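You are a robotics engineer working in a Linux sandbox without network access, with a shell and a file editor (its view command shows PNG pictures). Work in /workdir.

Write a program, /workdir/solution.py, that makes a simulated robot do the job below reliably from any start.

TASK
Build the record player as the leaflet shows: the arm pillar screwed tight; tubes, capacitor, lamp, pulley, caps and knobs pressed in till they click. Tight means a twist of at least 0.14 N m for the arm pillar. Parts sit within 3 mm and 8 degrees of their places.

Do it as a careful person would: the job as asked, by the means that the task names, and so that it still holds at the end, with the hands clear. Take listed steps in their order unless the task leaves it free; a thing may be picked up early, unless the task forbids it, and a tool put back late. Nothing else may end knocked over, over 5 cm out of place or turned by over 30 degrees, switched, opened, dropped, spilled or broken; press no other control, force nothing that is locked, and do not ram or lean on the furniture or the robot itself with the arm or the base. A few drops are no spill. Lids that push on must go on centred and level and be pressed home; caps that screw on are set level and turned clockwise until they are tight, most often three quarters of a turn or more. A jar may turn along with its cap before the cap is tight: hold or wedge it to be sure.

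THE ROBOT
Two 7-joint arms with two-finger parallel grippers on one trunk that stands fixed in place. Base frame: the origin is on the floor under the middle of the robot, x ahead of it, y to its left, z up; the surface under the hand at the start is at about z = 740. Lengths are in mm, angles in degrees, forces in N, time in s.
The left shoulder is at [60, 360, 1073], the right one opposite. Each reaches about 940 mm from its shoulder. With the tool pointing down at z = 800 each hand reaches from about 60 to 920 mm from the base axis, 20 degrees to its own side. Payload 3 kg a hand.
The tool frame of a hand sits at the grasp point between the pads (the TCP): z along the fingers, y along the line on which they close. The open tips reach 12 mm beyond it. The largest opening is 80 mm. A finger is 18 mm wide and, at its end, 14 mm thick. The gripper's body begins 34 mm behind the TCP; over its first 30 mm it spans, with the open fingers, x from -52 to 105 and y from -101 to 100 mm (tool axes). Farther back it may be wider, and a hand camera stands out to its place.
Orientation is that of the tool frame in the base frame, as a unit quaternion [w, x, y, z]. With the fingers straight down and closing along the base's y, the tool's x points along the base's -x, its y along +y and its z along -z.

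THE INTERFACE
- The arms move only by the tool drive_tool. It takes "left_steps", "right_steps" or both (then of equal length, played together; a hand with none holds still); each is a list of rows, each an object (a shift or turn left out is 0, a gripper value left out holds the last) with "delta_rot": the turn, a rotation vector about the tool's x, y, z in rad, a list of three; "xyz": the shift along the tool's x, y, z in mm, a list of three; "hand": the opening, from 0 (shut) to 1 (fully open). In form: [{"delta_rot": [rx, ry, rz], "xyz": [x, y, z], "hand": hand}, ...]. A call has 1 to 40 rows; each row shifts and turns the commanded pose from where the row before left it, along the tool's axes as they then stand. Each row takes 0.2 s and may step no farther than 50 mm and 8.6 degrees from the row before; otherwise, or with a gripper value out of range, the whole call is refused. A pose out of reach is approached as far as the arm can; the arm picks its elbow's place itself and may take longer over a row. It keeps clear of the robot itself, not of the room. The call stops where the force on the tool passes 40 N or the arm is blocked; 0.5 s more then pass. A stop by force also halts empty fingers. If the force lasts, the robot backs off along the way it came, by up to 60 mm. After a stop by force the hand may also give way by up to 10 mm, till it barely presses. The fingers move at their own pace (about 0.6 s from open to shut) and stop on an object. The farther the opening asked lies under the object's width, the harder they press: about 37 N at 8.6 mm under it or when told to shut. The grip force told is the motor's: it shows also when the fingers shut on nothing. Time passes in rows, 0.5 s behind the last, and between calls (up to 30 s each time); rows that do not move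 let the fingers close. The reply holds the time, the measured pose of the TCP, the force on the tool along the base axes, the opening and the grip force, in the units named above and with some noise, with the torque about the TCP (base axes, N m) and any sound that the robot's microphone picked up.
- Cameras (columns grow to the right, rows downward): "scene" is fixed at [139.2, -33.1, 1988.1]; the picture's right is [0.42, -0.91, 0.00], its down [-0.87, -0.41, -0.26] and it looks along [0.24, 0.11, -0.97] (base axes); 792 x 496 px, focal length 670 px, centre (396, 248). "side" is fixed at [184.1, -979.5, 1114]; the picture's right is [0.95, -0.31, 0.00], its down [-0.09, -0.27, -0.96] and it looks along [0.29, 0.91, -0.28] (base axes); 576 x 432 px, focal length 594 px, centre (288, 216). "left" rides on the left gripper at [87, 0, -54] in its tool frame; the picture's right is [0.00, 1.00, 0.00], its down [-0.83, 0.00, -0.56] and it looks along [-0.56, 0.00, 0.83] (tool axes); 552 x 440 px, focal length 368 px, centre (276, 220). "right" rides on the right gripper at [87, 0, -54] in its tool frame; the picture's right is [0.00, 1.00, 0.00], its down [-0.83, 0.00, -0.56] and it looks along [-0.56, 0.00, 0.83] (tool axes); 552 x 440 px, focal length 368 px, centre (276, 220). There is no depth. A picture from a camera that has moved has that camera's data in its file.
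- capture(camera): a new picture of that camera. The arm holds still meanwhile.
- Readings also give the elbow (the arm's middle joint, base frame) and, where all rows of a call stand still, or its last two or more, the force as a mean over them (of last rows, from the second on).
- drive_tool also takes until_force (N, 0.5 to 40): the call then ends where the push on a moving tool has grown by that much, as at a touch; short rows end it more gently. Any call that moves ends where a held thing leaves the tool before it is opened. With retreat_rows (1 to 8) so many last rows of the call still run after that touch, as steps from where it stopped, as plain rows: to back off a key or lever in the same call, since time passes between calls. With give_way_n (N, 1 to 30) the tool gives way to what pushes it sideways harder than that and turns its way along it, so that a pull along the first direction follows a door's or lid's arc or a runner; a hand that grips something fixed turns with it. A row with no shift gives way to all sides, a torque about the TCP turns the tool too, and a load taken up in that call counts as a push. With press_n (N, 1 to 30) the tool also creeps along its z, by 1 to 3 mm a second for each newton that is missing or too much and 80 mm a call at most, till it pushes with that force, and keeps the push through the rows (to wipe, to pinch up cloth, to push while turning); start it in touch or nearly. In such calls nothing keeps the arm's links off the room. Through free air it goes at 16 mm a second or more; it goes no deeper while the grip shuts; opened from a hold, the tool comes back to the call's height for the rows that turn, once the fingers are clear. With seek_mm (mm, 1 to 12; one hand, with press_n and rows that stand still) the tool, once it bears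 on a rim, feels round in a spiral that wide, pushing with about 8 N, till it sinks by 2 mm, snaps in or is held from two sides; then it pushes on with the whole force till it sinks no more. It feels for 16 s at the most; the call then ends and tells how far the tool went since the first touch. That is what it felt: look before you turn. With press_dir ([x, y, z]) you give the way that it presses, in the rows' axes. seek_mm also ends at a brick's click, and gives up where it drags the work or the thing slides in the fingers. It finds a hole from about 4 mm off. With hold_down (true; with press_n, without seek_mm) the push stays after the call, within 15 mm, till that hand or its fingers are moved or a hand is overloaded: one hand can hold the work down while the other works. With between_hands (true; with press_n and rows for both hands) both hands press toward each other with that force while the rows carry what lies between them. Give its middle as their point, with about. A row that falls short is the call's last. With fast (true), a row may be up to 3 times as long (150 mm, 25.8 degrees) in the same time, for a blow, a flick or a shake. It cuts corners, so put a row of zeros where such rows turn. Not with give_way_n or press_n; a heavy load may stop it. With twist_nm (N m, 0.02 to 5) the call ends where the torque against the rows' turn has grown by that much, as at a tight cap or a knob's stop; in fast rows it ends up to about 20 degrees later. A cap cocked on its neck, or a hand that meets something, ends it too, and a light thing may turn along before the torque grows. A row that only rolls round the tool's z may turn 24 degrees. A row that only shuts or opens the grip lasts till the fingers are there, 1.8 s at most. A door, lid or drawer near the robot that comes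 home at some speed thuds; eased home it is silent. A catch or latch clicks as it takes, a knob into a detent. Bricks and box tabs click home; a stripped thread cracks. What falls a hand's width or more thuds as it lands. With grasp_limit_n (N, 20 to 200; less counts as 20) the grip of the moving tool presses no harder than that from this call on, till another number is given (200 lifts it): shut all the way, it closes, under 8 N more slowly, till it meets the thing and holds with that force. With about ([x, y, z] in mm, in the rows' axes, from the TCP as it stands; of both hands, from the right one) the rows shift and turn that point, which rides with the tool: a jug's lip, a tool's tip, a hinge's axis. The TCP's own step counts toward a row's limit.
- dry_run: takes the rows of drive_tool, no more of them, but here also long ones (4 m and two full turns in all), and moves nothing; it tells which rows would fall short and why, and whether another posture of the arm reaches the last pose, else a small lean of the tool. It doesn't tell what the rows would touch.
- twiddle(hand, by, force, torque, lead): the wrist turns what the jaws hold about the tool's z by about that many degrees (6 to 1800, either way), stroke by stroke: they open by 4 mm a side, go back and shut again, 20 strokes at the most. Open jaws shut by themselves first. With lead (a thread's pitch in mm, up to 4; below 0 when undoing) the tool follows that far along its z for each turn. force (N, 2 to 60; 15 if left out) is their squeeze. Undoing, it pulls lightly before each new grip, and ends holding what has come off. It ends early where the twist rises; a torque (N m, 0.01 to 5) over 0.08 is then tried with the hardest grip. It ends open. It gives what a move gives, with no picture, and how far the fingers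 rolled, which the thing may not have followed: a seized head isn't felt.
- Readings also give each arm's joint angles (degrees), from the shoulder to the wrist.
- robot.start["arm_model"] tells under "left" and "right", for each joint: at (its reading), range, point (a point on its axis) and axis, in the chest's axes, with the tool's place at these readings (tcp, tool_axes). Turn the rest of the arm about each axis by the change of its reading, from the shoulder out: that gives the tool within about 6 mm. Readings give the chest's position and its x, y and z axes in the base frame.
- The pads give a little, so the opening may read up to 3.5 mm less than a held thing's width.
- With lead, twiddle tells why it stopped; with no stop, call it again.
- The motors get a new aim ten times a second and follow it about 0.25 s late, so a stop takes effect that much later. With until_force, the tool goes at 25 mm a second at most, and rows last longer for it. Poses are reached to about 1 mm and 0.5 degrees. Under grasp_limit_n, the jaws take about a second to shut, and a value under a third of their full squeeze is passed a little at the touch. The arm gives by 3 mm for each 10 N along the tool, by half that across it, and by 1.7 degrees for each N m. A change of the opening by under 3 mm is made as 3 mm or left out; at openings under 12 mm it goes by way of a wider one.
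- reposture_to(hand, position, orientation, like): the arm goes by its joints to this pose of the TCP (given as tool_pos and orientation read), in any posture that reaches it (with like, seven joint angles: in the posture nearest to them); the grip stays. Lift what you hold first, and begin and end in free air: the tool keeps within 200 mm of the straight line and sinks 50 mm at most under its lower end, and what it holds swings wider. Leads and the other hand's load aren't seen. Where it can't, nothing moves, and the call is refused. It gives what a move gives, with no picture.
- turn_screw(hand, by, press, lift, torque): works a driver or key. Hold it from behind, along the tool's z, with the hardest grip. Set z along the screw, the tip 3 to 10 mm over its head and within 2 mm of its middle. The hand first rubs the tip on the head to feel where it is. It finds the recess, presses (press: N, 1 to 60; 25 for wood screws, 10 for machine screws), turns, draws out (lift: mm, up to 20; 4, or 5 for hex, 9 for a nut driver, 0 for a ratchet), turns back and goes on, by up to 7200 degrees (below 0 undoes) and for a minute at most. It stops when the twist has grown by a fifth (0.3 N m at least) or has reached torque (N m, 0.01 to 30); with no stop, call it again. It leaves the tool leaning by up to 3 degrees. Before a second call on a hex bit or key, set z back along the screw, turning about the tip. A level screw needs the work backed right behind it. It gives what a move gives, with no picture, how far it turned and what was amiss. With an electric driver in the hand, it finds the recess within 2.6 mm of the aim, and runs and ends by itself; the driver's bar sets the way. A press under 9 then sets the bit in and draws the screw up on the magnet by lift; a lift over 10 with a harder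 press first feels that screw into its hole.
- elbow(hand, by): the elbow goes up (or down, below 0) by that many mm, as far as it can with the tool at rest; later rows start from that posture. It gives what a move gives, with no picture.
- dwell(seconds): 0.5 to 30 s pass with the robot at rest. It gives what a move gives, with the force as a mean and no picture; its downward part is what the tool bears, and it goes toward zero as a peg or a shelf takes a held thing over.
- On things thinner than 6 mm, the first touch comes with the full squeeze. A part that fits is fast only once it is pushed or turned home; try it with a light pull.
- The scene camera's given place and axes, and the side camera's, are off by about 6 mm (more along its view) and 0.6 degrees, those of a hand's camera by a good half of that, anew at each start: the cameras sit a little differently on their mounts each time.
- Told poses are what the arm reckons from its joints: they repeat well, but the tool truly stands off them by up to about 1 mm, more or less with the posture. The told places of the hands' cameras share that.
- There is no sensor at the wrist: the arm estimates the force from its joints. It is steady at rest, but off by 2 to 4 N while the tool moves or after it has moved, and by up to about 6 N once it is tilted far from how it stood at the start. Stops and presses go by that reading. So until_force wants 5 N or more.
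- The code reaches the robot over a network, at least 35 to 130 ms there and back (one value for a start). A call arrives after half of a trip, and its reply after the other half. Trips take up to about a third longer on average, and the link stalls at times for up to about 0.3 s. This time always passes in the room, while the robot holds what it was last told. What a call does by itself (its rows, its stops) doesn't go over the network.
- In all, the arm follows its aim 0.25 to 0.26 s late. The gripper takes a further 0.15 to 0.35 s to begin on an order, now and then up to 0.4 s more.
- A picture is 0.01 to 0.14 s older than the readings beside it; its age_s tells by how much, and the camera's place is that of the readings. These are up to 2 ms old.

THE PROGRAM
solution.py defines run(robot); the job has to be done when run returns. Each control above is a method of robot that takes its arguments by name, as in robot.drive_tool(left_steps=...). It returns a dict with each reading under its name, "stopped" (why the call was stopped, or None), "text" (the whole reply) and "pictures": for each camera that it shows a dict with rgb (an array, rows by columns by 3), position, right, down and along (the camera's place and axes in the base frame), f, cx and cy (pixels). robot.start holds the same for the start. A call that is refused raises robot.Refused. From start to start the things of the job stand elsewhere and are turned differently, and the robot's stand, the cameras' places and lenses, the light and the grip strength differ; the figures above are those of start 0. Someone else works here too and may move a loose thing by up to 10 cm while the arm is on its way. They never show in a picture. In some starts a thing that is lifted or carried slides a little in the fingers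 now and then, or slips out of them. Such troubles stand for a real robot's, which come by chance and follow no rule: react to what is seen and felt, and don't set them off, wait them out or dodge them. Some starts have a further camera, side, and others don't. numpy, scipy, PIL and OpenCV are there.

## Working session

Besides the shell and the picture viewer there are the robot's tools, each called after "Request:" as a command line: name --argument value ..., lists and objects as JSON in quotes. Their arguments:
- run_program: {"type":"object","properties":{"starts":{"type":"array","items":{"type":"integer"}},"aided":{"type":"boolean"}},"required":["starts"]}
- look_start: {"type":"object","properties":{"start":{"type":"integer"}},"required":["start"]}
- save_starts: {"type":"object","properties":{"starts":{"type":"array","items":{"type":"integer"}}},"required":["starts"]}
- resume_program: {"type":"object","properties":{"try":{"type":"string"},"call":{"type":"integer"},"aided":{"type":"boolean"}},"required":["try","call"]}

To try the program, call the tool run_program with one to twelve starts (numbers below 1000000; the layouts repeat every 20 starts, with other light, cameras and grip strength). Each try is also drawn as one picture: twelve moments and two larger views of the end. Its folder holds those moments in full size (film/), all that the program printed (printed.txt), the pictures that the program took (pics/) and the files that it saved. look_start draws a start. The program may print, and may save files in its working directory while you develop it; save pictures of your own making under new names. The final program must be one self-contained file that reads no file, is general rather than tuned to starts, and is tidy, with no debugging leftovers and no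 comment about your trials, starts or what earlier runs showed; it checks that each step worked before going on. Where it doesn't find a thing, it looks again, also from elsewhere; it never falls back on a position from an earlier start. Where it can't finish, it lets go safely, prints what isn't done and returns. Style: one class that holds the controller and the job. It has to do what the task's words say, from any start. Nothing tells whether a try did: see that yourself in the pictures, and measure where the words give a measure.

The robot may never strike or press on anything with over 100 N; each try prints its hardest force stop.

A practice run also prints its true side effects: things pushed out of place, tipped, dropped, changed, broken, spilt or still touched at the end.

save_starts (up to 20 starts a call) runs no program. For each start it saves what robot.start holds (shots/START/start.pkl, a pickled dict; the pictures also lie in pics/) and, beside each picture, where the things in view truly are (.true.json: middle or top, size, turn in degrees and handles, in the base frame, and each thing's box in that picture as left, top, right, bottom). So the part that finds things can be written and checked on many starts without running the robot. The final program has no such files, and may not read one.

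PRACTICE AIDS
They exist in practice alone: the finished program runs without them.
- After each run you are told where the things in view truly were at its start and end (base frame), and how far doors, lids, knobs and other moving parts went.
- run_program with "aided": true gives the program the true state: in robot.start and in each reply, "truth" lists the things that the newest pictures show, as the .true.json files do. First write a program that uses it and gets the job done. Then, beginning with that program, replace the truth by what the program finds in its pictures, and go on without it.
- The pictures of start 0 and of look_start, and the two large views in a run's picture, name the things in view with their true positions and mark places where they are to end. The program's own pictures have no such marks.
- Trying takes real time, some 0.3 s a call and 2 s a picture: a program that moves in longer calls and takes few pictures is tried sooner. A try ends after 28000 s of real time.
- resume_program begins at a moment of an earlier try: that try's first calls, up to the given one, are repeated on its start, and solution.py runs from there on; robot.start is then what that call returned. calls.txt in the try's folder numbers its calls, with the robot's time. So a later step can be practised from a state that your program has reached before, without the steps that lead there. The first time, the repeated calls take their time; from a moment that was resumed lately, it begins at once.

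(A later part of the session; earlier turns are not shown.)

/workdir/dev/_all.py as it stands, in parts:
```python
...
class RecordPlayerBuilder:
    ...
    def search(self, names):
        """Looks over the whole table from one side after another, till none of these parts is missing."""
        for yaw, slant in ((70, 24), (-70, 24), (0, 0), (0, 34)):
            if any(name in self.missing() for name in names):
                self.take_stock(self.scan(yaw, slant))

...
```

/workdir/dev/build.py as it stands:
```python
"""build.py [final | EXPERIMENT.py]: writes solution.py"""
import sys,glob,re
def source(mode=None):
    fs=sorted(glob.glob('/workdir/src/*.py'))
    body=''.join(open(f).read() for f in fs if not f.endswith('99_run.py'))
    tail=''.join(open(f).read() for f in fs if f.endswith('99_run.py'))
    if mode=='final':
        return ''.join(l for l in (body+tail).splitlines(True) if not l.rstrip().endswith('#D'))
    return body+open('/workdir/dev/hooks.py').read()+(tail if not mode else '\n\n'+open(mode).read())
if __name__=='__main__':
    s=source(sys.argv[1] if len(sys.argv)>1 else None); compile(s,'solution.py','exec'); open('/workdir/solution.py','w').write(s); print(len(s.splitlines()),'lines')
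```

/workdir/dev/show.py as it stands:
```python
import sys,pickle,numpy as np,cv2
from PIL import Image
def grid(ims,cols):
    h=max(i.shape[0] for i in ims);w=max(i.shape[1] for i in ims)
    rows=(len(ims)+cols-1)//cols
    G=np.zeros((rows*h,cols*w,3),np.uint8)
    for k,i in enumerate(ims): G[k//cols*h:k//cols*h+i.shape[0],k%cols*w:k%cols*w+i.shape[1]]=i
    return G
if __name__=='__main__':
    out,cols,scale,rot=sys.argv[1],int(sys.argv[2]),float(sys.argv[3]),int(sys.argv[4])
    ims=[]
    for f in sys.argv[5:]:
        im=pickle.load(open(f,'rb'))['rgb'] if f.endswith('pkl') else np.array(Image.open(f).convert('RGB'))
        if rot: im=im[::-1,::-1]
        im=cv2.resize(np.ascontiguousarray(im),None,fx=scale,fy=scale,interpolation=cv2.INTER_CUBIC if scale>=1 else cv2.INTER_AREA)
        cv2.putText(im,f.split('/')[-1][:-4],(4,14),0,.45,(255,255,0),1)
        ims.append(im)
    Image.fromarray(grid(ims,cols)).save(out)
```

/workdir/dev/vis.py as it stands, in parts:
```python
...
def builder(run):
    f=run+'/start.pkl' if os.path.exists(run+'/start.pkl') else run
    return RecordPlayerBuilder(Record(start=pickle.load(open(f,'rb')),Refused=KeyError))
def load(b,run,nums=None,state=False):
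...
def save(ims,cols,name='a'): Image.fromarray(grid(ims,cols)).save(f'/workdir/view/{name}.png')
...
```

```bash
cd /workdir && grep -v "carry\|found" runs/021_start5/log.txt | cut -c1-190 | sed -n 1,60p
```

```text
[34 126 166s] stock 16 missing []
[34 126 166s] PLAN bearing left 2.33 pitch 45.0 [ 0.  0. 17.] 21.8 [8. 8.] seat
[35 132 205s] recheck bearing 0.59 0.87 [0.6 0.1 0. ] 0.0 1
[36 135 212s] recheck bearing 0.44 0.74 [ 0.  -0.   0.1] 0.0 1
[36 147 226s] at grasp [-0.4  0.5 -0. ] [-0.  0.  0.]
[36 148 227s] grip 20.3 21.8 [-0.2 -0.8  1.4]
[38 158 241s] slide bearing 0.82 0.01 [-0.1  0.1 -1.5] 20.3
[38 158 241s] seat 0.97 [-0.4 -0.   0.1]
[38 167 252s]     down 51.5 False [ 0.1  0.1 52.9] F [-2.9  0.5  3.3] w 20.3 head pan, tilt: [8.1, 51.7]
[38 168 253s]     down 5.0 True [ 0.7 -0.2 50.8] F [-1.1  0.  -1.2] w 20.3 head pan, tilt: [8.1, 51.7]
[38 169 255s]     press 12 [ 0.7 -0.2 50.1] F [-2.4 -0.1 12.3] w 20.3 head pan, tilt: [8.1, 51.7]
[38 170 258s]     press 18 [ 0.8 -0.4 48.7] F [-3.5  0.5 17.2] w 20.2 head pan, tilt: [8.1, 51.7]
[38 171 261s]     press 24 [ 0.9 -0.4 39.2] F [-3.6  1.  18.8] w 20.2 head pan, tilt: [8.1, 51.7]
[38 172 263s]     press 24 [ 1.  -0.3 29.9] F [-4.3  1.2 18.8] w 20.2 head pan, tilt: [8.1, 51.7]
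[38 173 266s]     press 24 [ 1.2 -0.1 21. ] F [-4.8  0.4 18.8] w 20.2 head pan, tilt: [8.1, 51.7]
[38 174 268s]     press 24 [ 1.3 -0.3 12.9] F [-5.   1.2 19.1] w 20.2 head pan, tilt: [8.1, 51.7]
[38 175 271s]     press 24 [ 1.1 -0.2  4.5] F [-3.8  0.4 18.7] w 20.2 head pan, tilt: [8.1, 51.7]
[38 176 274s]     press 24 [ 1.  -0.4 -0.3] F [-5.5  1.1 21.8] w 20.2 head pan, tilt: [8.1, 51.7]
[38 177 275s]     after [ 1.  -0.4 -0.3] F [-2.4  1.4 11.4] w 20.2 head pan, tilt: [8.1, 51.7]
[41 190 290s] inspect bearing 0.57 0.83 h 0.73 aside 0.19 askew 0.5 [54.5 55.1 56.8 21.1 22.9 18.8 16.2 15.3 13.6 12.   8.   5.4  5.3  4.8  3.2  3.2  2.8  2.3  2.3  2.4]
[41 190 290s] PLAN pulley left 2.0 pitch 15.0 [ 0.  0. 17.] 15.8 [8. 8.] seat
[42 196 302s] recheck pulley 0.65 0.9 [0.3 1.2 0. ] -0.0 1
[43 199 308s] recheck pulley 0.68 0.93 [ 0.2 -0.4  0.2] -0.0 1
[43 211 322s] at grasp [ 0.   0.4 -0.1] [ 0.1 -0.2  0.2]
[43 212 323s] grip 15.0 15.8 [-1.6  0.1  0.6]
[43 215 328s]    ! drive_tool stopped in row 4 (left hand): the held thing left the tool; the commanded pose is now the measured one heard: thud []
[43 215 328s] TROUBLE pulley the pulley slipped out of the fingers
[45 221 333s] stock 2 missing []
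[45 221 333s] PLAN tube left 5.82 pitch 90.0 [ 0.  0. 17.] 30.4 [8. 8.] relay
[46 225 368s] recheck tube 0.62 0.67 [ 0.1  0.3 -0. ] -1.06 1
[47 228 374s] recheck tube 0.64 0.7 [ 1.   0.8 -0.5] 1.24 1
[47 240 388s] at grasp [ 0.2  0.3 -0.2] [ 0.3 -0.1 -0.2]
[47 241 390s] grip 29.6 30.4 [-1.4  0.8 -0.4]
[47 250 408s] put down [575.  620.1 757.4] 24.46
[47 250 408s] TROUBLE pulley something is in the way of laying down the tube
[47 258 425s] put down [475.  600.  757.4] 23.96
[47 258 425s] TROUBLE pulley something is in the way of laying down the tube
[47 266 443s] put down [475.  600.  757.4] 24.06
[47 266 443s] TROUBLE pulley something is in the way of laying down the tube
[47 271 456s] put down [475.  600.  757.4] 24.16
[47 271 456s] TROUBLE pulley something is in the way of laying down the tube
[47 281 478s] put down [475.  600.  757.4] 23.86
[47 281 478s] TROUBLE pulley something is in the way of laying down the tube
[47 291 501s] put down [475.  600.  757.4] 23.66
[47 291 501s] TROUBLE pulley something is in the way of laying down the tube
[47 302 523s] put down [475.  600.  757.4] 23.16
[47 302 523s] TROUBLE pulley something is in the way of laying down the tube
[47 312 543s] put down [475.  600.  757.4] 24.66
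[47 312 543s] TROUBLE pulley something is in the way of laying down the tube
[47 322 564s] put down [475.  600.  757.4] 24.46
[47 322 564s] TROUBLE pulley something is in the way of laying down the tube
[47 334 588s] put down [515.  440.  757.4] 24.36
[47 334 588s] TROUBLE pulley something is in the way of laying down the tube
[47 344 607s] put down [515.  440.  757.4] 24.06
[47 344 607s] TROUBLE pulley something is in the way of laying down the tube
[47 352 626s] put down [515.  440.  757.4] 24.06
[47 352 626s] TROUBLE pulley something is in the way of laying down the tube
[47 362 647s] put down [515.  440.  757.4] 23.96
[47 362 647s] TROUBLE pulley something is in the way of laying down the tube
[47 367 661s] put down [515.  440.  757.4] 23.56
```

```bash
cd /workdir && grep -n "PLAN\|TROUBLE\|grip\|!\|refuted\|stock\|put down" runs/021_start3/log.txt | cut -c1-190 | sed -n 14,70p; grep -n found runs/021_start3/log.txt | sed -n '19,$p'
```

```text
108:[67 413 655s] stock 2 missing []
109:[67 413 655s] PLAN capacitor right 15.27 pitch -82.0 [ 0.   0.  28.6] 57.2 [8. 8.] relay
113:[69 434 699s] grip 56.6 57.2 [ 1.2  0.7 -0.2]
117:[69 443 722s] put down [ 354.8 -570.2  755.8] 0.0
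118:[69 446 726s] PLAN capacitor right 2.66 pitch -45.0 [-2.5  0.  27. ] 31.6 [8. 8.] seat
122:[71 466 755s] grip 30.8 31.6 [ 0.7  0.1 -1. ]
123:[71 469 761s]    ! drive_tool stopped in row 5 (right hand): the held thing left the tool; the commanded pose is now the measured one heard: thud []
124:[71 469 761s] TROUBLE capacitor the capacitor slipped out of the fingers
126:[73 475 767s] stock 2 missing []
127:[73 475 767s] PLAN capacitor right 2.72 pitch -45.0 [-2.5  0.  27. ] 31.6 [8. 8.] seat
131:[75 495 797s] grip 30.8 31.6 [ 0.8  0.3 -2. ]
132:[75 498 802s]    ! drive_tool stopped in row 3 (right hand): the held thing left the tool; the commanded pose is now the measured one heard: thud []
133:[75 498 802s] TROUBLE capacitor the capacitor slipped out of the fingers
135:[77 504 808s] stock 2 missing []
136:[77 504 808s] PLAN capacitor right 2.8 pitch -45.0 [-2.5  0.  29.5] 31.6 [8. 8.] seat
140:[79 524 838s] grip 30.8 31.6 [ 1.  -0.5 -1. ]
152:[82 557 890s] PLAN tube left 3.22 pitch -50.0 [-2.5  0.  41. ] 26.6 [8. 8.] seat
156:[84 579 936s] grip 26.1 26.6 [ 0.1  0.4 -1.7]
157:[84 581 939s]    ! drive_tool stopped in row 5 (left hand): the held thing left the tool; the commanded pose is now the measured one []
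158:[84 581 939s] TROUBLE tube the tube slipped out of the fingers
160:[86 587 946s] stock 2 missing []
161:[86 587 946s] PLAN tube left 3.3 pitch -50.0 [-2.5  0.  41. ] 26.6 [8. 8.] seat
165:[88 607 988s] grip 26.1 26.6 [ 1.5  1.  -1.3]
176:[91 634 1033s] PLAN tube right 4.66 pitch 65.0 [ 2.5  0.  41. ] 26.6 [8. 8.] seat
180:[93 657 1074s] grip 25.7 26.6 [-1.2  0.   0.3]
192:[96 687 1121s] PLAN lamp right 21.45 pitch -65.0 [-7.   0.  11.6] 18 [8. 8.] relay
194:[97 693 1135s] PLAN lamp right 21.44 pitch -65.0 [-7.   0.  11.6] 18 [8. 8.] relay
198:[99 713 1165s] grip 16.8 18 [ 1.1  0.3 -0.8]
200:[99 719 1180s] put down [ 354.8 -470.2  748.8] 1.6
201:[99 722 1185s] PLAN lamp right 11.41 pitch -40.0 [-8.5  0.  16.6] 18 [8. 8.] seat
203:[100 726 1200s] PLAN lamp right 11.41 pitch -40.0 [-8.5  0.  16.6] 18 [8. 8.] seat
207:[102 746 1238s] grip 16.4 18 [ 1.8  0.  -1.4]
222:[108 804 1327s] PLAN transformer left 2.26 pitch 20.0 [ 0.  0. 23.] 34 [8. 8.] seat
226:[110 826 1362s] grip 33.9 34 [-1.   0.6  1.2]
230:[110 832 1378s]    ! drive_tool stopped in row 3 (left hand): the held thing left the tool; the commanded pose is now the measured one heard: thud []
231:[110 832 1378s] TROUBLE transformer the transformer slipped out of the fingers
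232:[112 839 1385s] stock 2 missing ['transformer']
233:[130 895 1451s] stock 18 missing ['transformer']
234:[148 953 1546s] stock 18 missing ['transformer']
235:[166 1013 1645s] stock 18 missing ['transformer']
236:[184 1070 1736s] stock 18 missing ['transformer']
237:[184 1070 1736s] TROUBLE transformer the transformer isn't to be found
238:[186 1076 1773s] stock 2 missing ['transformer']
239:[204 1134 1842s] stock 18 missing ['transformer']
240:[222 1192 1937s] stock 18 missing ['transformer']
241:[240 1252 2036s] stock 18 missing ['transformer']
242:[258 1309 2127s] stock 18 missing ['transformer']
243:[258 1309 2127s] TROUBLE transformer the transformer isn't to be found
244:[260 1316 2165s] stock 2 missing ['transformer']
245:[278 1374 2235s] stock 18 missing ['transformer']
246:[296 1432 2329s] stock 18 missing ['transformer']
247:[314 1492 2428s] stock 18 missing ['transformer']
248:[332 1549 2519s] stock 18 missing ['transformer']
249:[332 1549 2519s] TROUBLE transformer the transformer isn't to be found
250:[334 1555 2556s] stock 2 missing ['transformer']
251:[352 1613 2624s] stock 18 missing ['transformer']
252:[370 1671 2717s] stock 18 missing ['transformer']
125:[73 475 767s] found capacitor [ 333.6 -562.3  755.8] [-1.  0.  0.] 0.65
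134:[77 504 808s] found capacitor [ 332.6 -563.8  755.8] [-1.  0.  0.] 0.62
159:[86 587 946s] found tube [400.2 524.4 757.1] [-1.   0.  -0.1] 0.62
237:[184 1070 1736s] TROUBLE transformer the transformer isn't to be found
243:[258 1309 2127s] TROUBLE transformer the transformer isn't to be found
249:[332 1549 2519s] TROUBLE transformer the transformer isn't to be found
255:[406 1788 2914s] TROUBLE transformer the transformer isn't to be found
261:[480 2027 3305s] TROUBLE transformer the transformer isn't to be found
267:[554 2266 3697s] TROUBLE transformer the transformer isn't to be found
273:[628 2505 4095s] TROUBLE transformer the transformer isn't to be found
279:[702 2744 4488s] TROUBLE transformer the transformer isn't to be found
285:[776 2983 4891s] TROUBLE transformer the transformer isn't to be found
291:[850 3222 5289s] found arm pillar [ 623.8 -314.1  753.1] [-1.  0.  0.] 0.4
293:[850 3222 5289s] TROUBLE transformer the transformer isn't to be found
299:[924 3461 5685s] TROUBLE transformer the transformer isn't to be found
305:[998 3700 6083s] TROUBLE transformer the transformer isn't to be found
311:[1072 3939 6478s] TROUBLE transformer the transformer isn't to be found
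```

```bash
cd /workdir && sed -n '92,108p;222,232p' runs/021_start3/log.txt | cut -c1-200; sed -n '826,834p' runs/021_start3/calls.txt | cut -c1-420; ls runs/021_start3 | head -5; du -sh runs/021_start3 runs; df -h /workdir | tail -1
```

```text
[62 372 586s] at grasp [-0.7 -0.4  0.9] [ 0.1 -0.1  0.5]
[62 373 588s] grip 30.8 31.8 [-0.4 -0.5 -0.5]
[62 376 593s]    carry 5 [-10.    1.7  10.2  -0.5  -3.7   2.1   2.8] 0.79
[62 378 596s]    carry 8 [-6.6  0.7  6.7 -0.2 -2.1  0.9  1.4] 0.67
[62 379 598s]    carry 8 [-13.2   0.9  13.4  -0.1  -3.3   0.5   2.4] 0.57
[62 381 602s]    carry 8 [-10.2   0.2  10.6  -0.2  -2.7   0.5   1.9] 0.82
[64 387 610s] slide spindle cap 0.75 0.0 [ 0.5 -0.8  0.8] 30.8
[64 387 610s] seat 0.91 [0.3 0.4 0.5]
[64 396 622s]     down 6.5 False [-0.2  0.6  6.1] F [1.  1.  1.1] w 30.8
[64 397 622s]     down 5.0 False [-0.2  0.   4.9] F [1.2 4.8 1.6] w 30.8
[64 398 625s]     down -2.0 True [-0.1  0.3  1.5] F [1.  2.9 1.3] w 30.8
[64 399 628s]     press 12 [0.1 0.1 1.2] F [-1.7  7.7 11.4] w 30.8
[64 400 630s]     press 18 [-0.2  0.4  0.2] F [-4.2  9.6 19.1] w 30.8 heard: snap
[64 401 631s]     after [-0.2  0.4  0.2] F [-1.2  3.   5.4] w 30.8
[65 406 637s] PLAN capacitor left 8.06 pitch -45.0 [-5.  0. 27.] 31.6 [3. 8.] seat
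[65 406 637s] TROUBLE capacitor there is no clear way for the arm
[67 413 655s] stock 2 missing []
[108 804 1327s] PLAN transformer left 2.26 pitch 20.0 [ 0.  0. 23.] 34 [8. 8.] seat
[109 810 1340s] recheck transformer 0.76 0.83 [1.1 0.3 0.1] 0.74 1
[110 813 1347s] recheck transformer 0.63 0.75 [0.2 0.2 0.3] -0.22 1
[110 825 1361s] at grasp [-0.2  0.3 -0.4] [-0.3  0.1 -0.1]
[110 826 1362s] grip 33.9 34 [-1.   0.6  1.2]
[110 829 1370s]    carry 13 [-2.3 -0.2  3.   0.2 -2.  -0.8  1.1] 0.92
[110 830 1373s]    carry 14 [-3.8  0.1  5.1 -0.5 -2.8  0.1  1.1] 1.05
[110 831 1377s]    carry 14 [-4.6 -0.7  6.1  0.6 -2.5 -0.4  1.4] 1.22
[110 832 1378s]    ! drive_tool stopped in row 3 (left hand): the held thing left the tool; the commanded pose is now the measured one heard: thud []
[110 832 1378s] TROUBLE transformer the transformer slipped out of the fingers
[112 839 1385s] stock 2 missing ['transformer']
826 1362.5 s drive_tool
827 1364.3 s drive_tool
828 1365.9 s drive_tool
829 1369.9 s drive_tool
830 1373.3 s drive_tool
831 1376.7 s drive_tool
832 1377.8 s drive_tool
833 1379.2 s reposture_to
834 1380.2 s drive_tool
calls.txt
film
film.png
log.txt
pics
1.1G	runs/021_start3
4.2G	runs
/dev/vda        252G  7.4G   74G  10% /
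```

View /workdir/runs/021_start3/film.png

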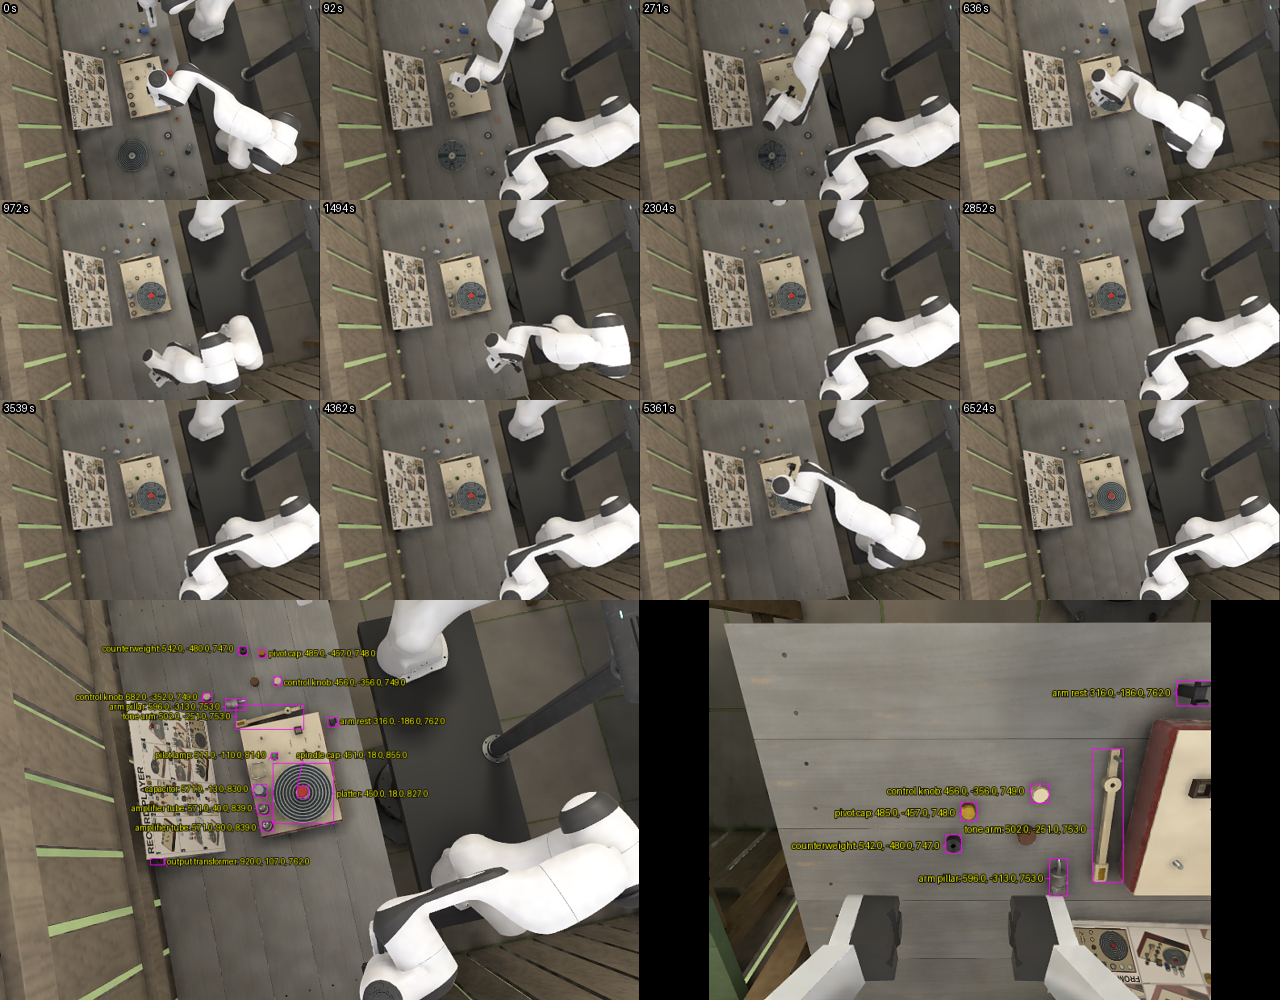

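```bash
cd /workdir && for s in 1 4; do echo == $s; grep -B3 -A7 "TROUBLE" runs/021_start$s/log.txt | grep -v "recheck\|at grasp" | cut -c1-170; done; cat > dev/t.py <<'EOF'
from vis import *
r='runs/021_start3'; b=builder(r)
for w in load(b,r,[110,111,112],True):
    print(w.n,w.tag,w.fingers.p,w.p,w.R[:,2], w.p+w.R[:,2]*(740-w.p[2])/w.R[2,2], [(t['name'],t['middle']) for t in w.d['truth'] if 'transf' in t['name']])
print(b.deck.p,b.leaflet.p)
W=load(b,r,[111,112],True); save([w.rgb.astype('u1') for w in W],2)
EOF
python dev/t.py
```

```text
== 1
[55 322 471s] grip 37.1 38 [ 0.   0.4 -1. ]
[55 323 473s]    ! drive_tool stopped in row 6 (left hand): the held thing left the tool; the commanded pose is now the measured one []
[55 323 473s] TROUBLE platter the platter slipped out of the fingers
[57 330 480s] found platter [695.8 290.7 740.4] [0. 0. 1.] 0.9
[57 330 480s] stock 2 missing []
[57 330 480s] PLAN platter left 0.83 pitch 5.0 [ 0.  0. 32.] 38 [8. 8.] seat
[59 350 512s] grip 37.1 38 [-2.1  0.   7.4]
--
[149 1230 2017s] grip 23.0 24 [-1.  -0.6  2.9]
[149 1231 2019s]    ! drive_tool stopped in row 6 (right hand): the held thing left the tool; the commanded pose is now the measured one []
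[149 1231 2019s] TROUBLE counterweight the counterweight slipped out of the fingers
[151 1239 2028s] found counterweight [ 518.4 -345.1  740.4] [0. 0. 1.] 0.79
[151 1239 2028s] stock 2 missing []
[151 1239 2028s] PLAN counterweight right 1.5 pitch 5.0 [ 0.  0. 14.] 24 [8. 8.] seat
[153 1259 2058s] grip 23.0 24 [0.  1.5 2.6]
== 4
[34 125 160s] PLAN bearing left 2.35 pitch 45.0 [ 0.  0. 17.] 21.8 [8. 8.] seat
[36 134 205s] TROUBLE bearing the bearing isn't where it was
[38 142 214s] found bearing [511.7 572.7 740. ] [0. 0. 1.] 0.72
[38 142 214s] stock 2 missing []
[38 142 214s] PLAN bearing left 2.35 pitch 45.0 [ 0.  0. 17.] 21.8 [8. 8.] seat
[40 162 249s] grip 21.4 21.8 [ 4.2 -0.4  2.1]
--
[52 283 429s] grip 40.1 41.2 [ 0.5 -0.6  0.6]
[52 284 431s]    ! drive_tool stopped in row 6 (left hand): the held thing left the tool; the commanded pose is now the measured one []
[52 284 431s] TROUBLE idler wheel the idler wheel slipped out of the fingers
[54 292 441s] found idler wheel [458.  341.1 740. ] [0. 0. 1.] 0.89
[54 292 441s] stock 2 missing []
[54 292 441s] PLAN idler wheel left 3.65 pitch 5.0 [ 0.  0. 14.] 41.2 [8. 8.] seat
[56 312 472s] grip 39.4 41.2 [ 1.4 -0.5 -0.6]
--
[80 518 816s] grip 29.2 30.4 [-0.3 -2.5  1.1]
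[80 519 818s]    ! drive_tool stopped in row 6 (left hand): the held thing left the tool; the commanded pose is now the measured one []
[80 519 818s] TROUBLE tube the tube slipped out of the fingers
[82 528 829s] found tube [673.6 278.4 757.3] [-1.   0.  -0.1] 0.66
[82 528 829s] stock 2 missing []
[82 528 829s] PLAN tube left 17.32 pitch -90.0 [-7.  0. 15.] 30.4 [8. 8.] relay
[84 551 875s] grip 29.3 30.4 [-0.3 -1.3  1.3]Traceback (most recent call last):
  File "/workdir/dev/t.py", line 4, in <module>
    print(w.n,w.tag,w.fingers.p,w.p,w.R[:,2], w.p+w.R[:,2]*(740-w.p[2])/w.R[2,2], [(t['name'],t['middle']) for t in w.d['truth'] if 'transf' in t['name']])
                                                                                              ~^^^^^^^^^^
KeyError: 'middle'
```

```bash
cd /workdir && cat > dev/t.py <<'EOF'
from vis import *
r='runs/021_start3'; b=builder(r)
for w in load(b,r,[110,111,112],True):
    print(w.n,w.tag,w.fingers.p,w.p,w.R[:,2], w.p+w.R[:,2]*(740-w.p[2])/w.R[2,2], [t for t in w.d['truth'] if 'transf' in t['name']])
print(b.deck.p,b.leaflet.p)
W=load(b,r,[111,112],True); save([w.rgb.astype('u1') for w in W],2)
EOF
python dev/t.py; grep -h "left the tool" runs/020_*/log.txt | cut -c1-150; cat dev/slides.py
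```

```text
110 recheck_pick [ 368.6 -321.4  793.3] [ 336.22 -371.99  872.45] [ 0.14  0.2  -0.97] [ 354.78 -344.63  740.  ] [{'name': 'output transformer', 'centre': [366.0, -322.0, 760.0], 'size': [40.0, 34.0, 40.0], 'yaw': -125.0, 'tilt': 0, 'foot_top_z': [740.0, 780.0]}]
111 look_at_look_twice [689.1 161.4 932.7] [ 643.43  196.52 1013.65] [ 0.17 -0.13 -0.98] [689.7  159.17 740.  ] [{'name': 'output transformer', 'centre': [920.0, 107.0, 762.0], 'size': [40.0, 34.0, 40.0], 'yaw': 4.0, 'tilt': 92, 'foot_top_z': [739.0, 784.0]}]
112 look_at_look_twice [686.9 158.  932.5] [ 659.87  106.8  1013.25] [ 0.11  0.19 -0.98] [689.48 159.42 740.  ] [{'name': 'output transformer', 'centre': [920.0, 107.0, 762.0], 'size': [40.0, 34.0, 40.0], 'yaw': 4.0, 'tilt': 92, 'foot_top_z': [739.0, 784.0]}]
[474.68 -50.16 801.82] [708.85 -78.14 741.85]
[111 584 950s]    ! reposture_to stopped (right hand): the held thing left the tool; the commanded pose is now the measured one heard: thud ['hand', '
[187 1401 2233s]    ! drive_tool stopped in row 5 (right hand): the held thing left the tool; the commanded pose is now the measured one []
[47 228 344s]    ! drive_tool stopped in row 5 (left hand): the held thing left the tool; the commanded pose is now the measured one []
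"""slides.py RUN...: true in-hand pose of loads against the program's belief"""
from vis import *
SIZE={}
for r in sys.argv[1:]:
    print(r)
    for f in sorted(glob.glob(r+'/shot_*.pkl')):
        d=pickle.load(open(f,'rb'))
        if not d['load'] or not d['truth']: continue
        L=d['load']; p,R=d['tool']; c=p+R@L['p']; Rl=R@L['R']
        T=[t for t in d['truth'] if TN.get(t['name'],t['name'])==L['name']]
        if not T: continue
        t=min(T,key=lambda t:np.linalg.norm(np.array(t['centre'])-c))
        h=max(t['size']) if KINDS[L['name']].lies else t['size'][2]
        lo,hi=RecordPlayerBuilder.bounds(KINDS[L['name']].shape)
        mid=c+Rl@((lo+hi)/2)
        print(os.path.basename(f)[5:8],L['name'],'err',np.round((np.array(t['centre'])-mid)@R,1),'tilt',t['tilt'],'believed',round(np.degrees(np.arccos(min(1,Rl[2,2]))),1),t['size'],'w',d['width'])
```

```bash
cd /workdir && python dev/slides.py runs/021_start{0,1,2,3,4,5} | python -c "
import sys,re
last=None
for l in sys.stdin:
    m=re.search(r'err \[(.*?)\] tilt (\S+) believed (\S+)',l)
    if not m: print(l.strip()); continue
    e=[float(x) for x in m.group(1).split()]; nm=l[4:l.index(' err')]
    if (max(map(abs,e))>1.9 or abs(float(m.group(2))-float(m.group(3)))>2.5) and nm!='tone arm' and nm!=last: print(l.strip()[:110]); last=nm
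"; grep -h "slide" runs/021_start*/log.txt | awk '{g=$(NF-5)}; {print}' | python -c "
import sys,re
for l in sys.stdin:
    m=re.search(r'slide (.*?) ([\d.]+) ([\d.]+) \[',l)
    if m and float(m.group(3))>0.06: print(l.strip())
"; grep -h "press 12" -B1 runs/021_start*/log.txt | grep -ci seek
```

```text
runs/021_start0
116 control knob err [-34.4 -33.6  81.8] tilt 0 believed 0.1 [23.0, 23.0, 18.0] w 21.9
runs/021_start1
078 tube err [ 2.5 -0.4  0.7] tilt 0 believed 0.2 [31.0, 31.0, 73.0] w 26.1
163 pivot cap err [ 1.3  0.1 -2.8] tilt 0 believed 0.8 [22.0, 22.0, 17.0] w 21.1
runs/021_start2
046 pulley err [ 1.3  0.3 -2.5] tilt 0 believed 0.3 [16.0, 16.0, 18.0] w 15.1
111 control knob err [-34.7  33.6  80.9] tilt 0 believed 0.4 [23.0, 23.0, 18.0] w 22.0
runs/021_start3
046 pulley err [ 1.2  0.2 -2.6] tilt 0 believed 0.3 [16.0, 16.0, 18.0] w 15.2
080 capacitor err [-2.6 -0.2 -0.1] tilt 1 believed 0.2 [32.0, 32.0, 57.0] w 30.4
095 tube err [ 2.  -0.8 -0.2] tilt 0 believed 0.2 [31.0, 31.0, 73.0] w 25.7
runs/021_start4
050 pulley err [ 1.9  0.3 -2. ] tilt 0 believed 0.4 [16.0, 16.0, 18.0] w 15.1
078 capacitor err [0.5 0.2 0.5] tilt 5 believed 1.8 [32.0, 32.0, 57.0] w 30.4
runs/021_start5
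[73 473 710s] slide capacitor 0.55 0.16 [-7.7  9.   1.4] 31.2
[144 1185 1954s] slide tone arm 0.44 0.17 [11.5  0.  -4.3] 10.9
[107 791 1290s] slide control knob 0.45 0.09 [ 9.4  8.  -6.7] 22.1
[81 540 866s] slide capacitor 0.5 0.19 [-4.7  8.1  1.3] 30.4
[120 918 1468s] slide control knob 0.43 0.09 [10.1  8.5 -5.9] 22.1
[125 966 1537s] slide control knob 0.46 0.09 [ 7.5  9.  -6.6] 22.1
[130 1019 1617s] slide arm pillar 0.44 0.13 [-7.9  9.4  1.2] 25.9
8
```

```bash
cd /workdir && grep -h "inspect\|twiddle" runs/021_start{0,1,2,4}/log.txt | sed 's/\[[0-9. ]*\]$//' | cut -c1-150 | awk '{$1="";$2="";$3=""; print}' | sort -s -k2,3 | cut -c1-140
```

```text
   twiddle [ 0.1 -0.7 -5. ] F [-0.2 -0.4 1.3] w 41.0 fingers rolled: 900.0 strokes: 6
   twiddle [-0.5 -0. -3. ] F [ 1.4 -2.4 1.6] w 40.6 fingers rolled: 174.0 strokes: 4 stopped: the twist at the wrist rose to the to
   twiddle [-0.5 -0.2 -2.7] F [-0.5 -1.8 1.3] w 41.2 fingers rolled: 900.0 strokes: 7
   twiddle [-0.7 -0.1 -3.2] F [ 0.1 -0.4 -1.8] w 41.2 fingers rolled: 900.0 strokes: 7
   twiddle [-0.7 0.4 -2.1] F [-0.4 1.4 1.9] w 40.6 fingers rolled: 900.0 strokes: 7
   twiddle [-0.9 0.2 -2.4] F [1. 2.1 0.3] w 39.8 fingers rolled: 174.0 strokes: 4 stopped: the twist at the wrist rose to the torq
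   twiddle [-1. 0.3 -3.5] F [-0.6 0. -1. ] w 40.7 fingers rolled: 185.0 strokes: 4 stopped: the twist at the wrist rose to the t
   twiddle [-1.1 -0.5 -5.8] F [ 1.2 -0.5 1.4] w 41.8 fingers rolled: 135.0 strokes: 3 stopped: the twist at the wrist rose to the t
   inspect arm pillar 0.35 0.64 h 4.33 aside 0.88 askew 1.82
   inspect arm pillar 0.36 0.58 h -0.39 aside 0.29 askew 0.72
   inspect arm pillar 0.38 0.72 h 4.31 aside 0.91 askew 0.59
   inspect arm pillar 0.45 0.81 h 0.66 aside 0.72 askew 0.45
   inspect arm pillar 0.39 0.71 h 3.69 aside 0.47 askew 0.82
   inspect arm pillar 0.47 0.84 h 0.17 aside 0.52 askew 0.3
   inspect arm pillar 0.38 0.75 h 4.07 aside 0.96 askew 0.87
   inspect arm pillar 0.46 0.85 h 0.81 aside 0.73 askew 0.38
   inspect arm rest 0.29 0.79 h 0.69 aside 0.95 askew 1.91
   inspect arm rest 0.27 0.72 h 0.3 aside 0.85 askew 0.45
   inspect arm rest 0.21 0.7 h 1.05 aside 0.66 askew 0.4
   inspect arm rest 0.22 0.72 h 0.81 aside 0.99 askew 0.91
   inspect bearing 0.58 0.88 h 0.52 aside 0.26 askew 1.35
   inspect bearing 0.71 0.95 h 0.58 aside 0.25 askew 0.6
   inspect bearing 0.71 0.94 h 0.45 aside 0.22 askew 0.93
   inspect bearing 0.73 0.99 h 0.66 aside 0.29 askew 0.43
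   inspect counterweight 0.48 0.75 h 0.4 aside 1.18 askew 1.16
   inspect counterweight 0.55 0.81 h 0.49 aside 0.77 askew 0.75
   inspect counterweight 0.57 0.82 h 0.79 aside 0.53 askew 1.22
   inspect counterweight 0.66 0.87 h 0.8 aside 0.72 askew 0.62
   inspect idler wheel 0.47 0.92 h 0.96 aside 0.17 askew 2.7
   inspect idler wheel 0.46 0.91 h 0.54 aside 0.46 askew 0.59
   inspect idler wheel 0.43 0.89 h 0.58 aside 0.74 askew 2.44
   inspect idler wheel 0.46 0.9 h 0.76 aside 0.59 askew 2.09
   inspect lamp 0.45 0.89 h 1.76 aside 0.11 askew 0.35
   inspect lamp 0.46 0.94 h 1.46 aside 0.4 askew 0.17
   inspect lamp 0.46 0.88 h 1.73 aside 0.5 askew 0.44
   inspect lamp 0.48 0.86 h 1.3 aside 0.32 askew 0.36
   inspect platter 0.4 0.96 h -0.02 aside 0.71 askew 0.17
   inspect platter 0.5 0.94 h 0.27 aside 0.44 askew 0.35
   inspect platter 0.51 0.93 h 0.44 aside 0.45 askew 0.85
   inspect platter 0.52 0.94 h 0.36 aside 0.38 askew 0.37
   inspect tone arm 0.52 0.67 h 0.83 aside 0.8 askew 1.49
   inspect tone arm 0.47 0.64 h -0.05 aside 1.24 askew 1.69
   inspect tone arm 0.51 0.68 h 1.02 aside 0.09 askew 1.89
   inspect tone arm 0.48 0.65 h 1.03 aside 0.24 askew 1.0
   inspect transformer 0.48 0.76 h -0.25 aside 0.61 askew 2.61
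   inspect transformer 0.5 0.78 h 0.08 aside 0.62 askew 1.38
   inspect transformer 0.51 0.83 h -0.5 aside 1.21 askew 0.81
   inspect transformer 0.55 0.83 h 0.15 aside 0.84 askew 1.02
```

View /workdir/runs/021_start5/film.png

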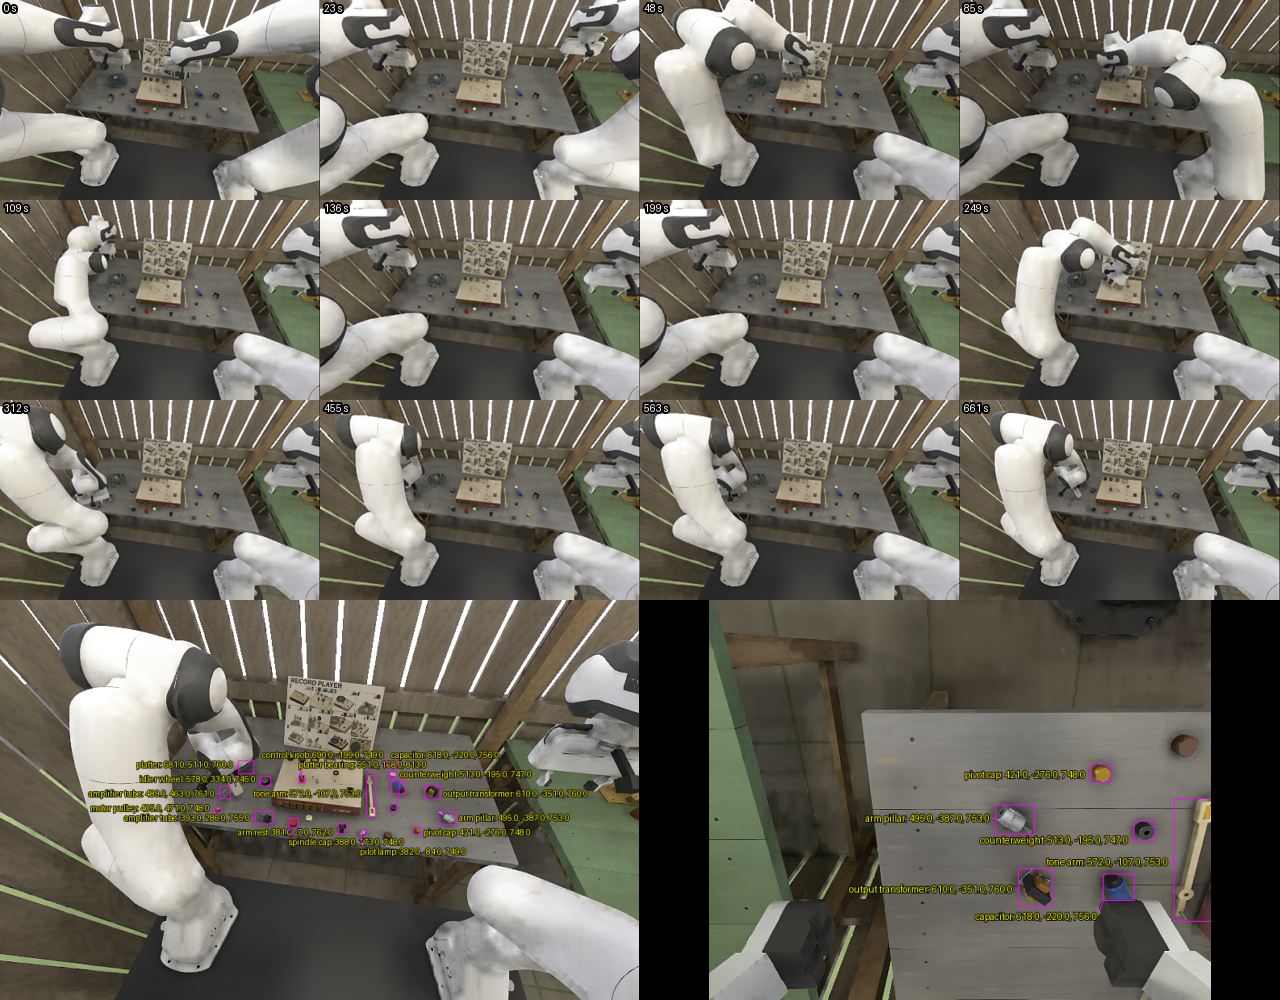

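```bash
cd /workdir && sed -n '/TROUBLE pulley the pulley/,$p' runs/021_start5/log.txt | head -22 | cut -c1-170; sed -n '241,252p' runs/021_start5/calls.txt | tr '\n' ';'
```

```text
[43 215 328s] TROUBLE pulley the pulley slipped out of the fingers
[45 221 333s] found pulley [409.  462.7 747.9] [-1.  0.  0.] 0.48
[45 221 333s] stock 2 missing []
[45 221 333s] PLAN tube left 5.82 pitch 90.0 [ 0.  0. 17.] 30.4 [8. 8.] relay
[46 225 368s] recheck tube 0.62 0.67 [ 0.1  0.3 -0. ] -1.06 1
[47 228 374s] recheck tube 0.64 0.7 [ 1.   0.8 -0.5] 1.24 1
[47 240 388s] at grasp [ 0.2  0.3 -0.2] [ 0.3 -0.1 -0.2]
[47 241 390s] grip 29.6 30.4 [-1.4  0.8 -0.4]
[47 244 395s]    carry 6 [ 4.1  0.8 -3.8 -0.3  3.2  0.6 -2.3] 0.6
[47 245 397s]    carry 6 [ 6.2  0.8 -5.8 -0.2  4.2  0.6 -2.7] 0.58
[47 246 399s]    carry 6 [10.   1.2 -9.6 -0.5  7.3  1.  -5.1] 1.07
[47 248 402s]    carry 6 [ 2.8  0.1 -2.9  0.   2.4 -0.3 -1.2] 1.12
[47 250 408s] put down [575.  620.1 757.4] 24.46
[47 250 408s] TROUBLE pulley something is in the way of laying down the tube
[47 253 414s]    carry 5 [ 19.3  -1.1 -18.9   0.   12.    0.   -8.4] 0.79
[47 255 417s]    carry 3 [ 18.9  -3.6 -17.9   0.4  12.   -1.5  -8.3] 0.85
[47 258 425s] put down [475.  600.  757.4] 23.96
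[47 258 425s] TROUBLE pulley something is in the way of laying down the tube
[47 261 431s]    carry 5 [-35.3   3.9  33.   -0.3 -22.1   0.8  15.5] 1.3
[47 263 434s]    carry 5 [-38.   -4.8  36.    1.2 -21.6  -3.7  15.1] 0.45
[47 266 443s] put down [475.  600.  757.4] 24.06
[47 266 443s] TROUBLE pulley something is in the way of laying down the tube
241 390.1 s drive_tool;242 391.9 s drive_tool;243 393.5 s drive_tool;244 395.3 s drive_tool;245 397.1 s drive_tool;246 398.9 s drive_tool;247 400.0 s reposture_to;248 401.8 s drive_tool;249 407.4 s drive_tool;250 408.5 s drive_tool;251 410.3 s drive_tool;252 411.9 s drive_tool;
```

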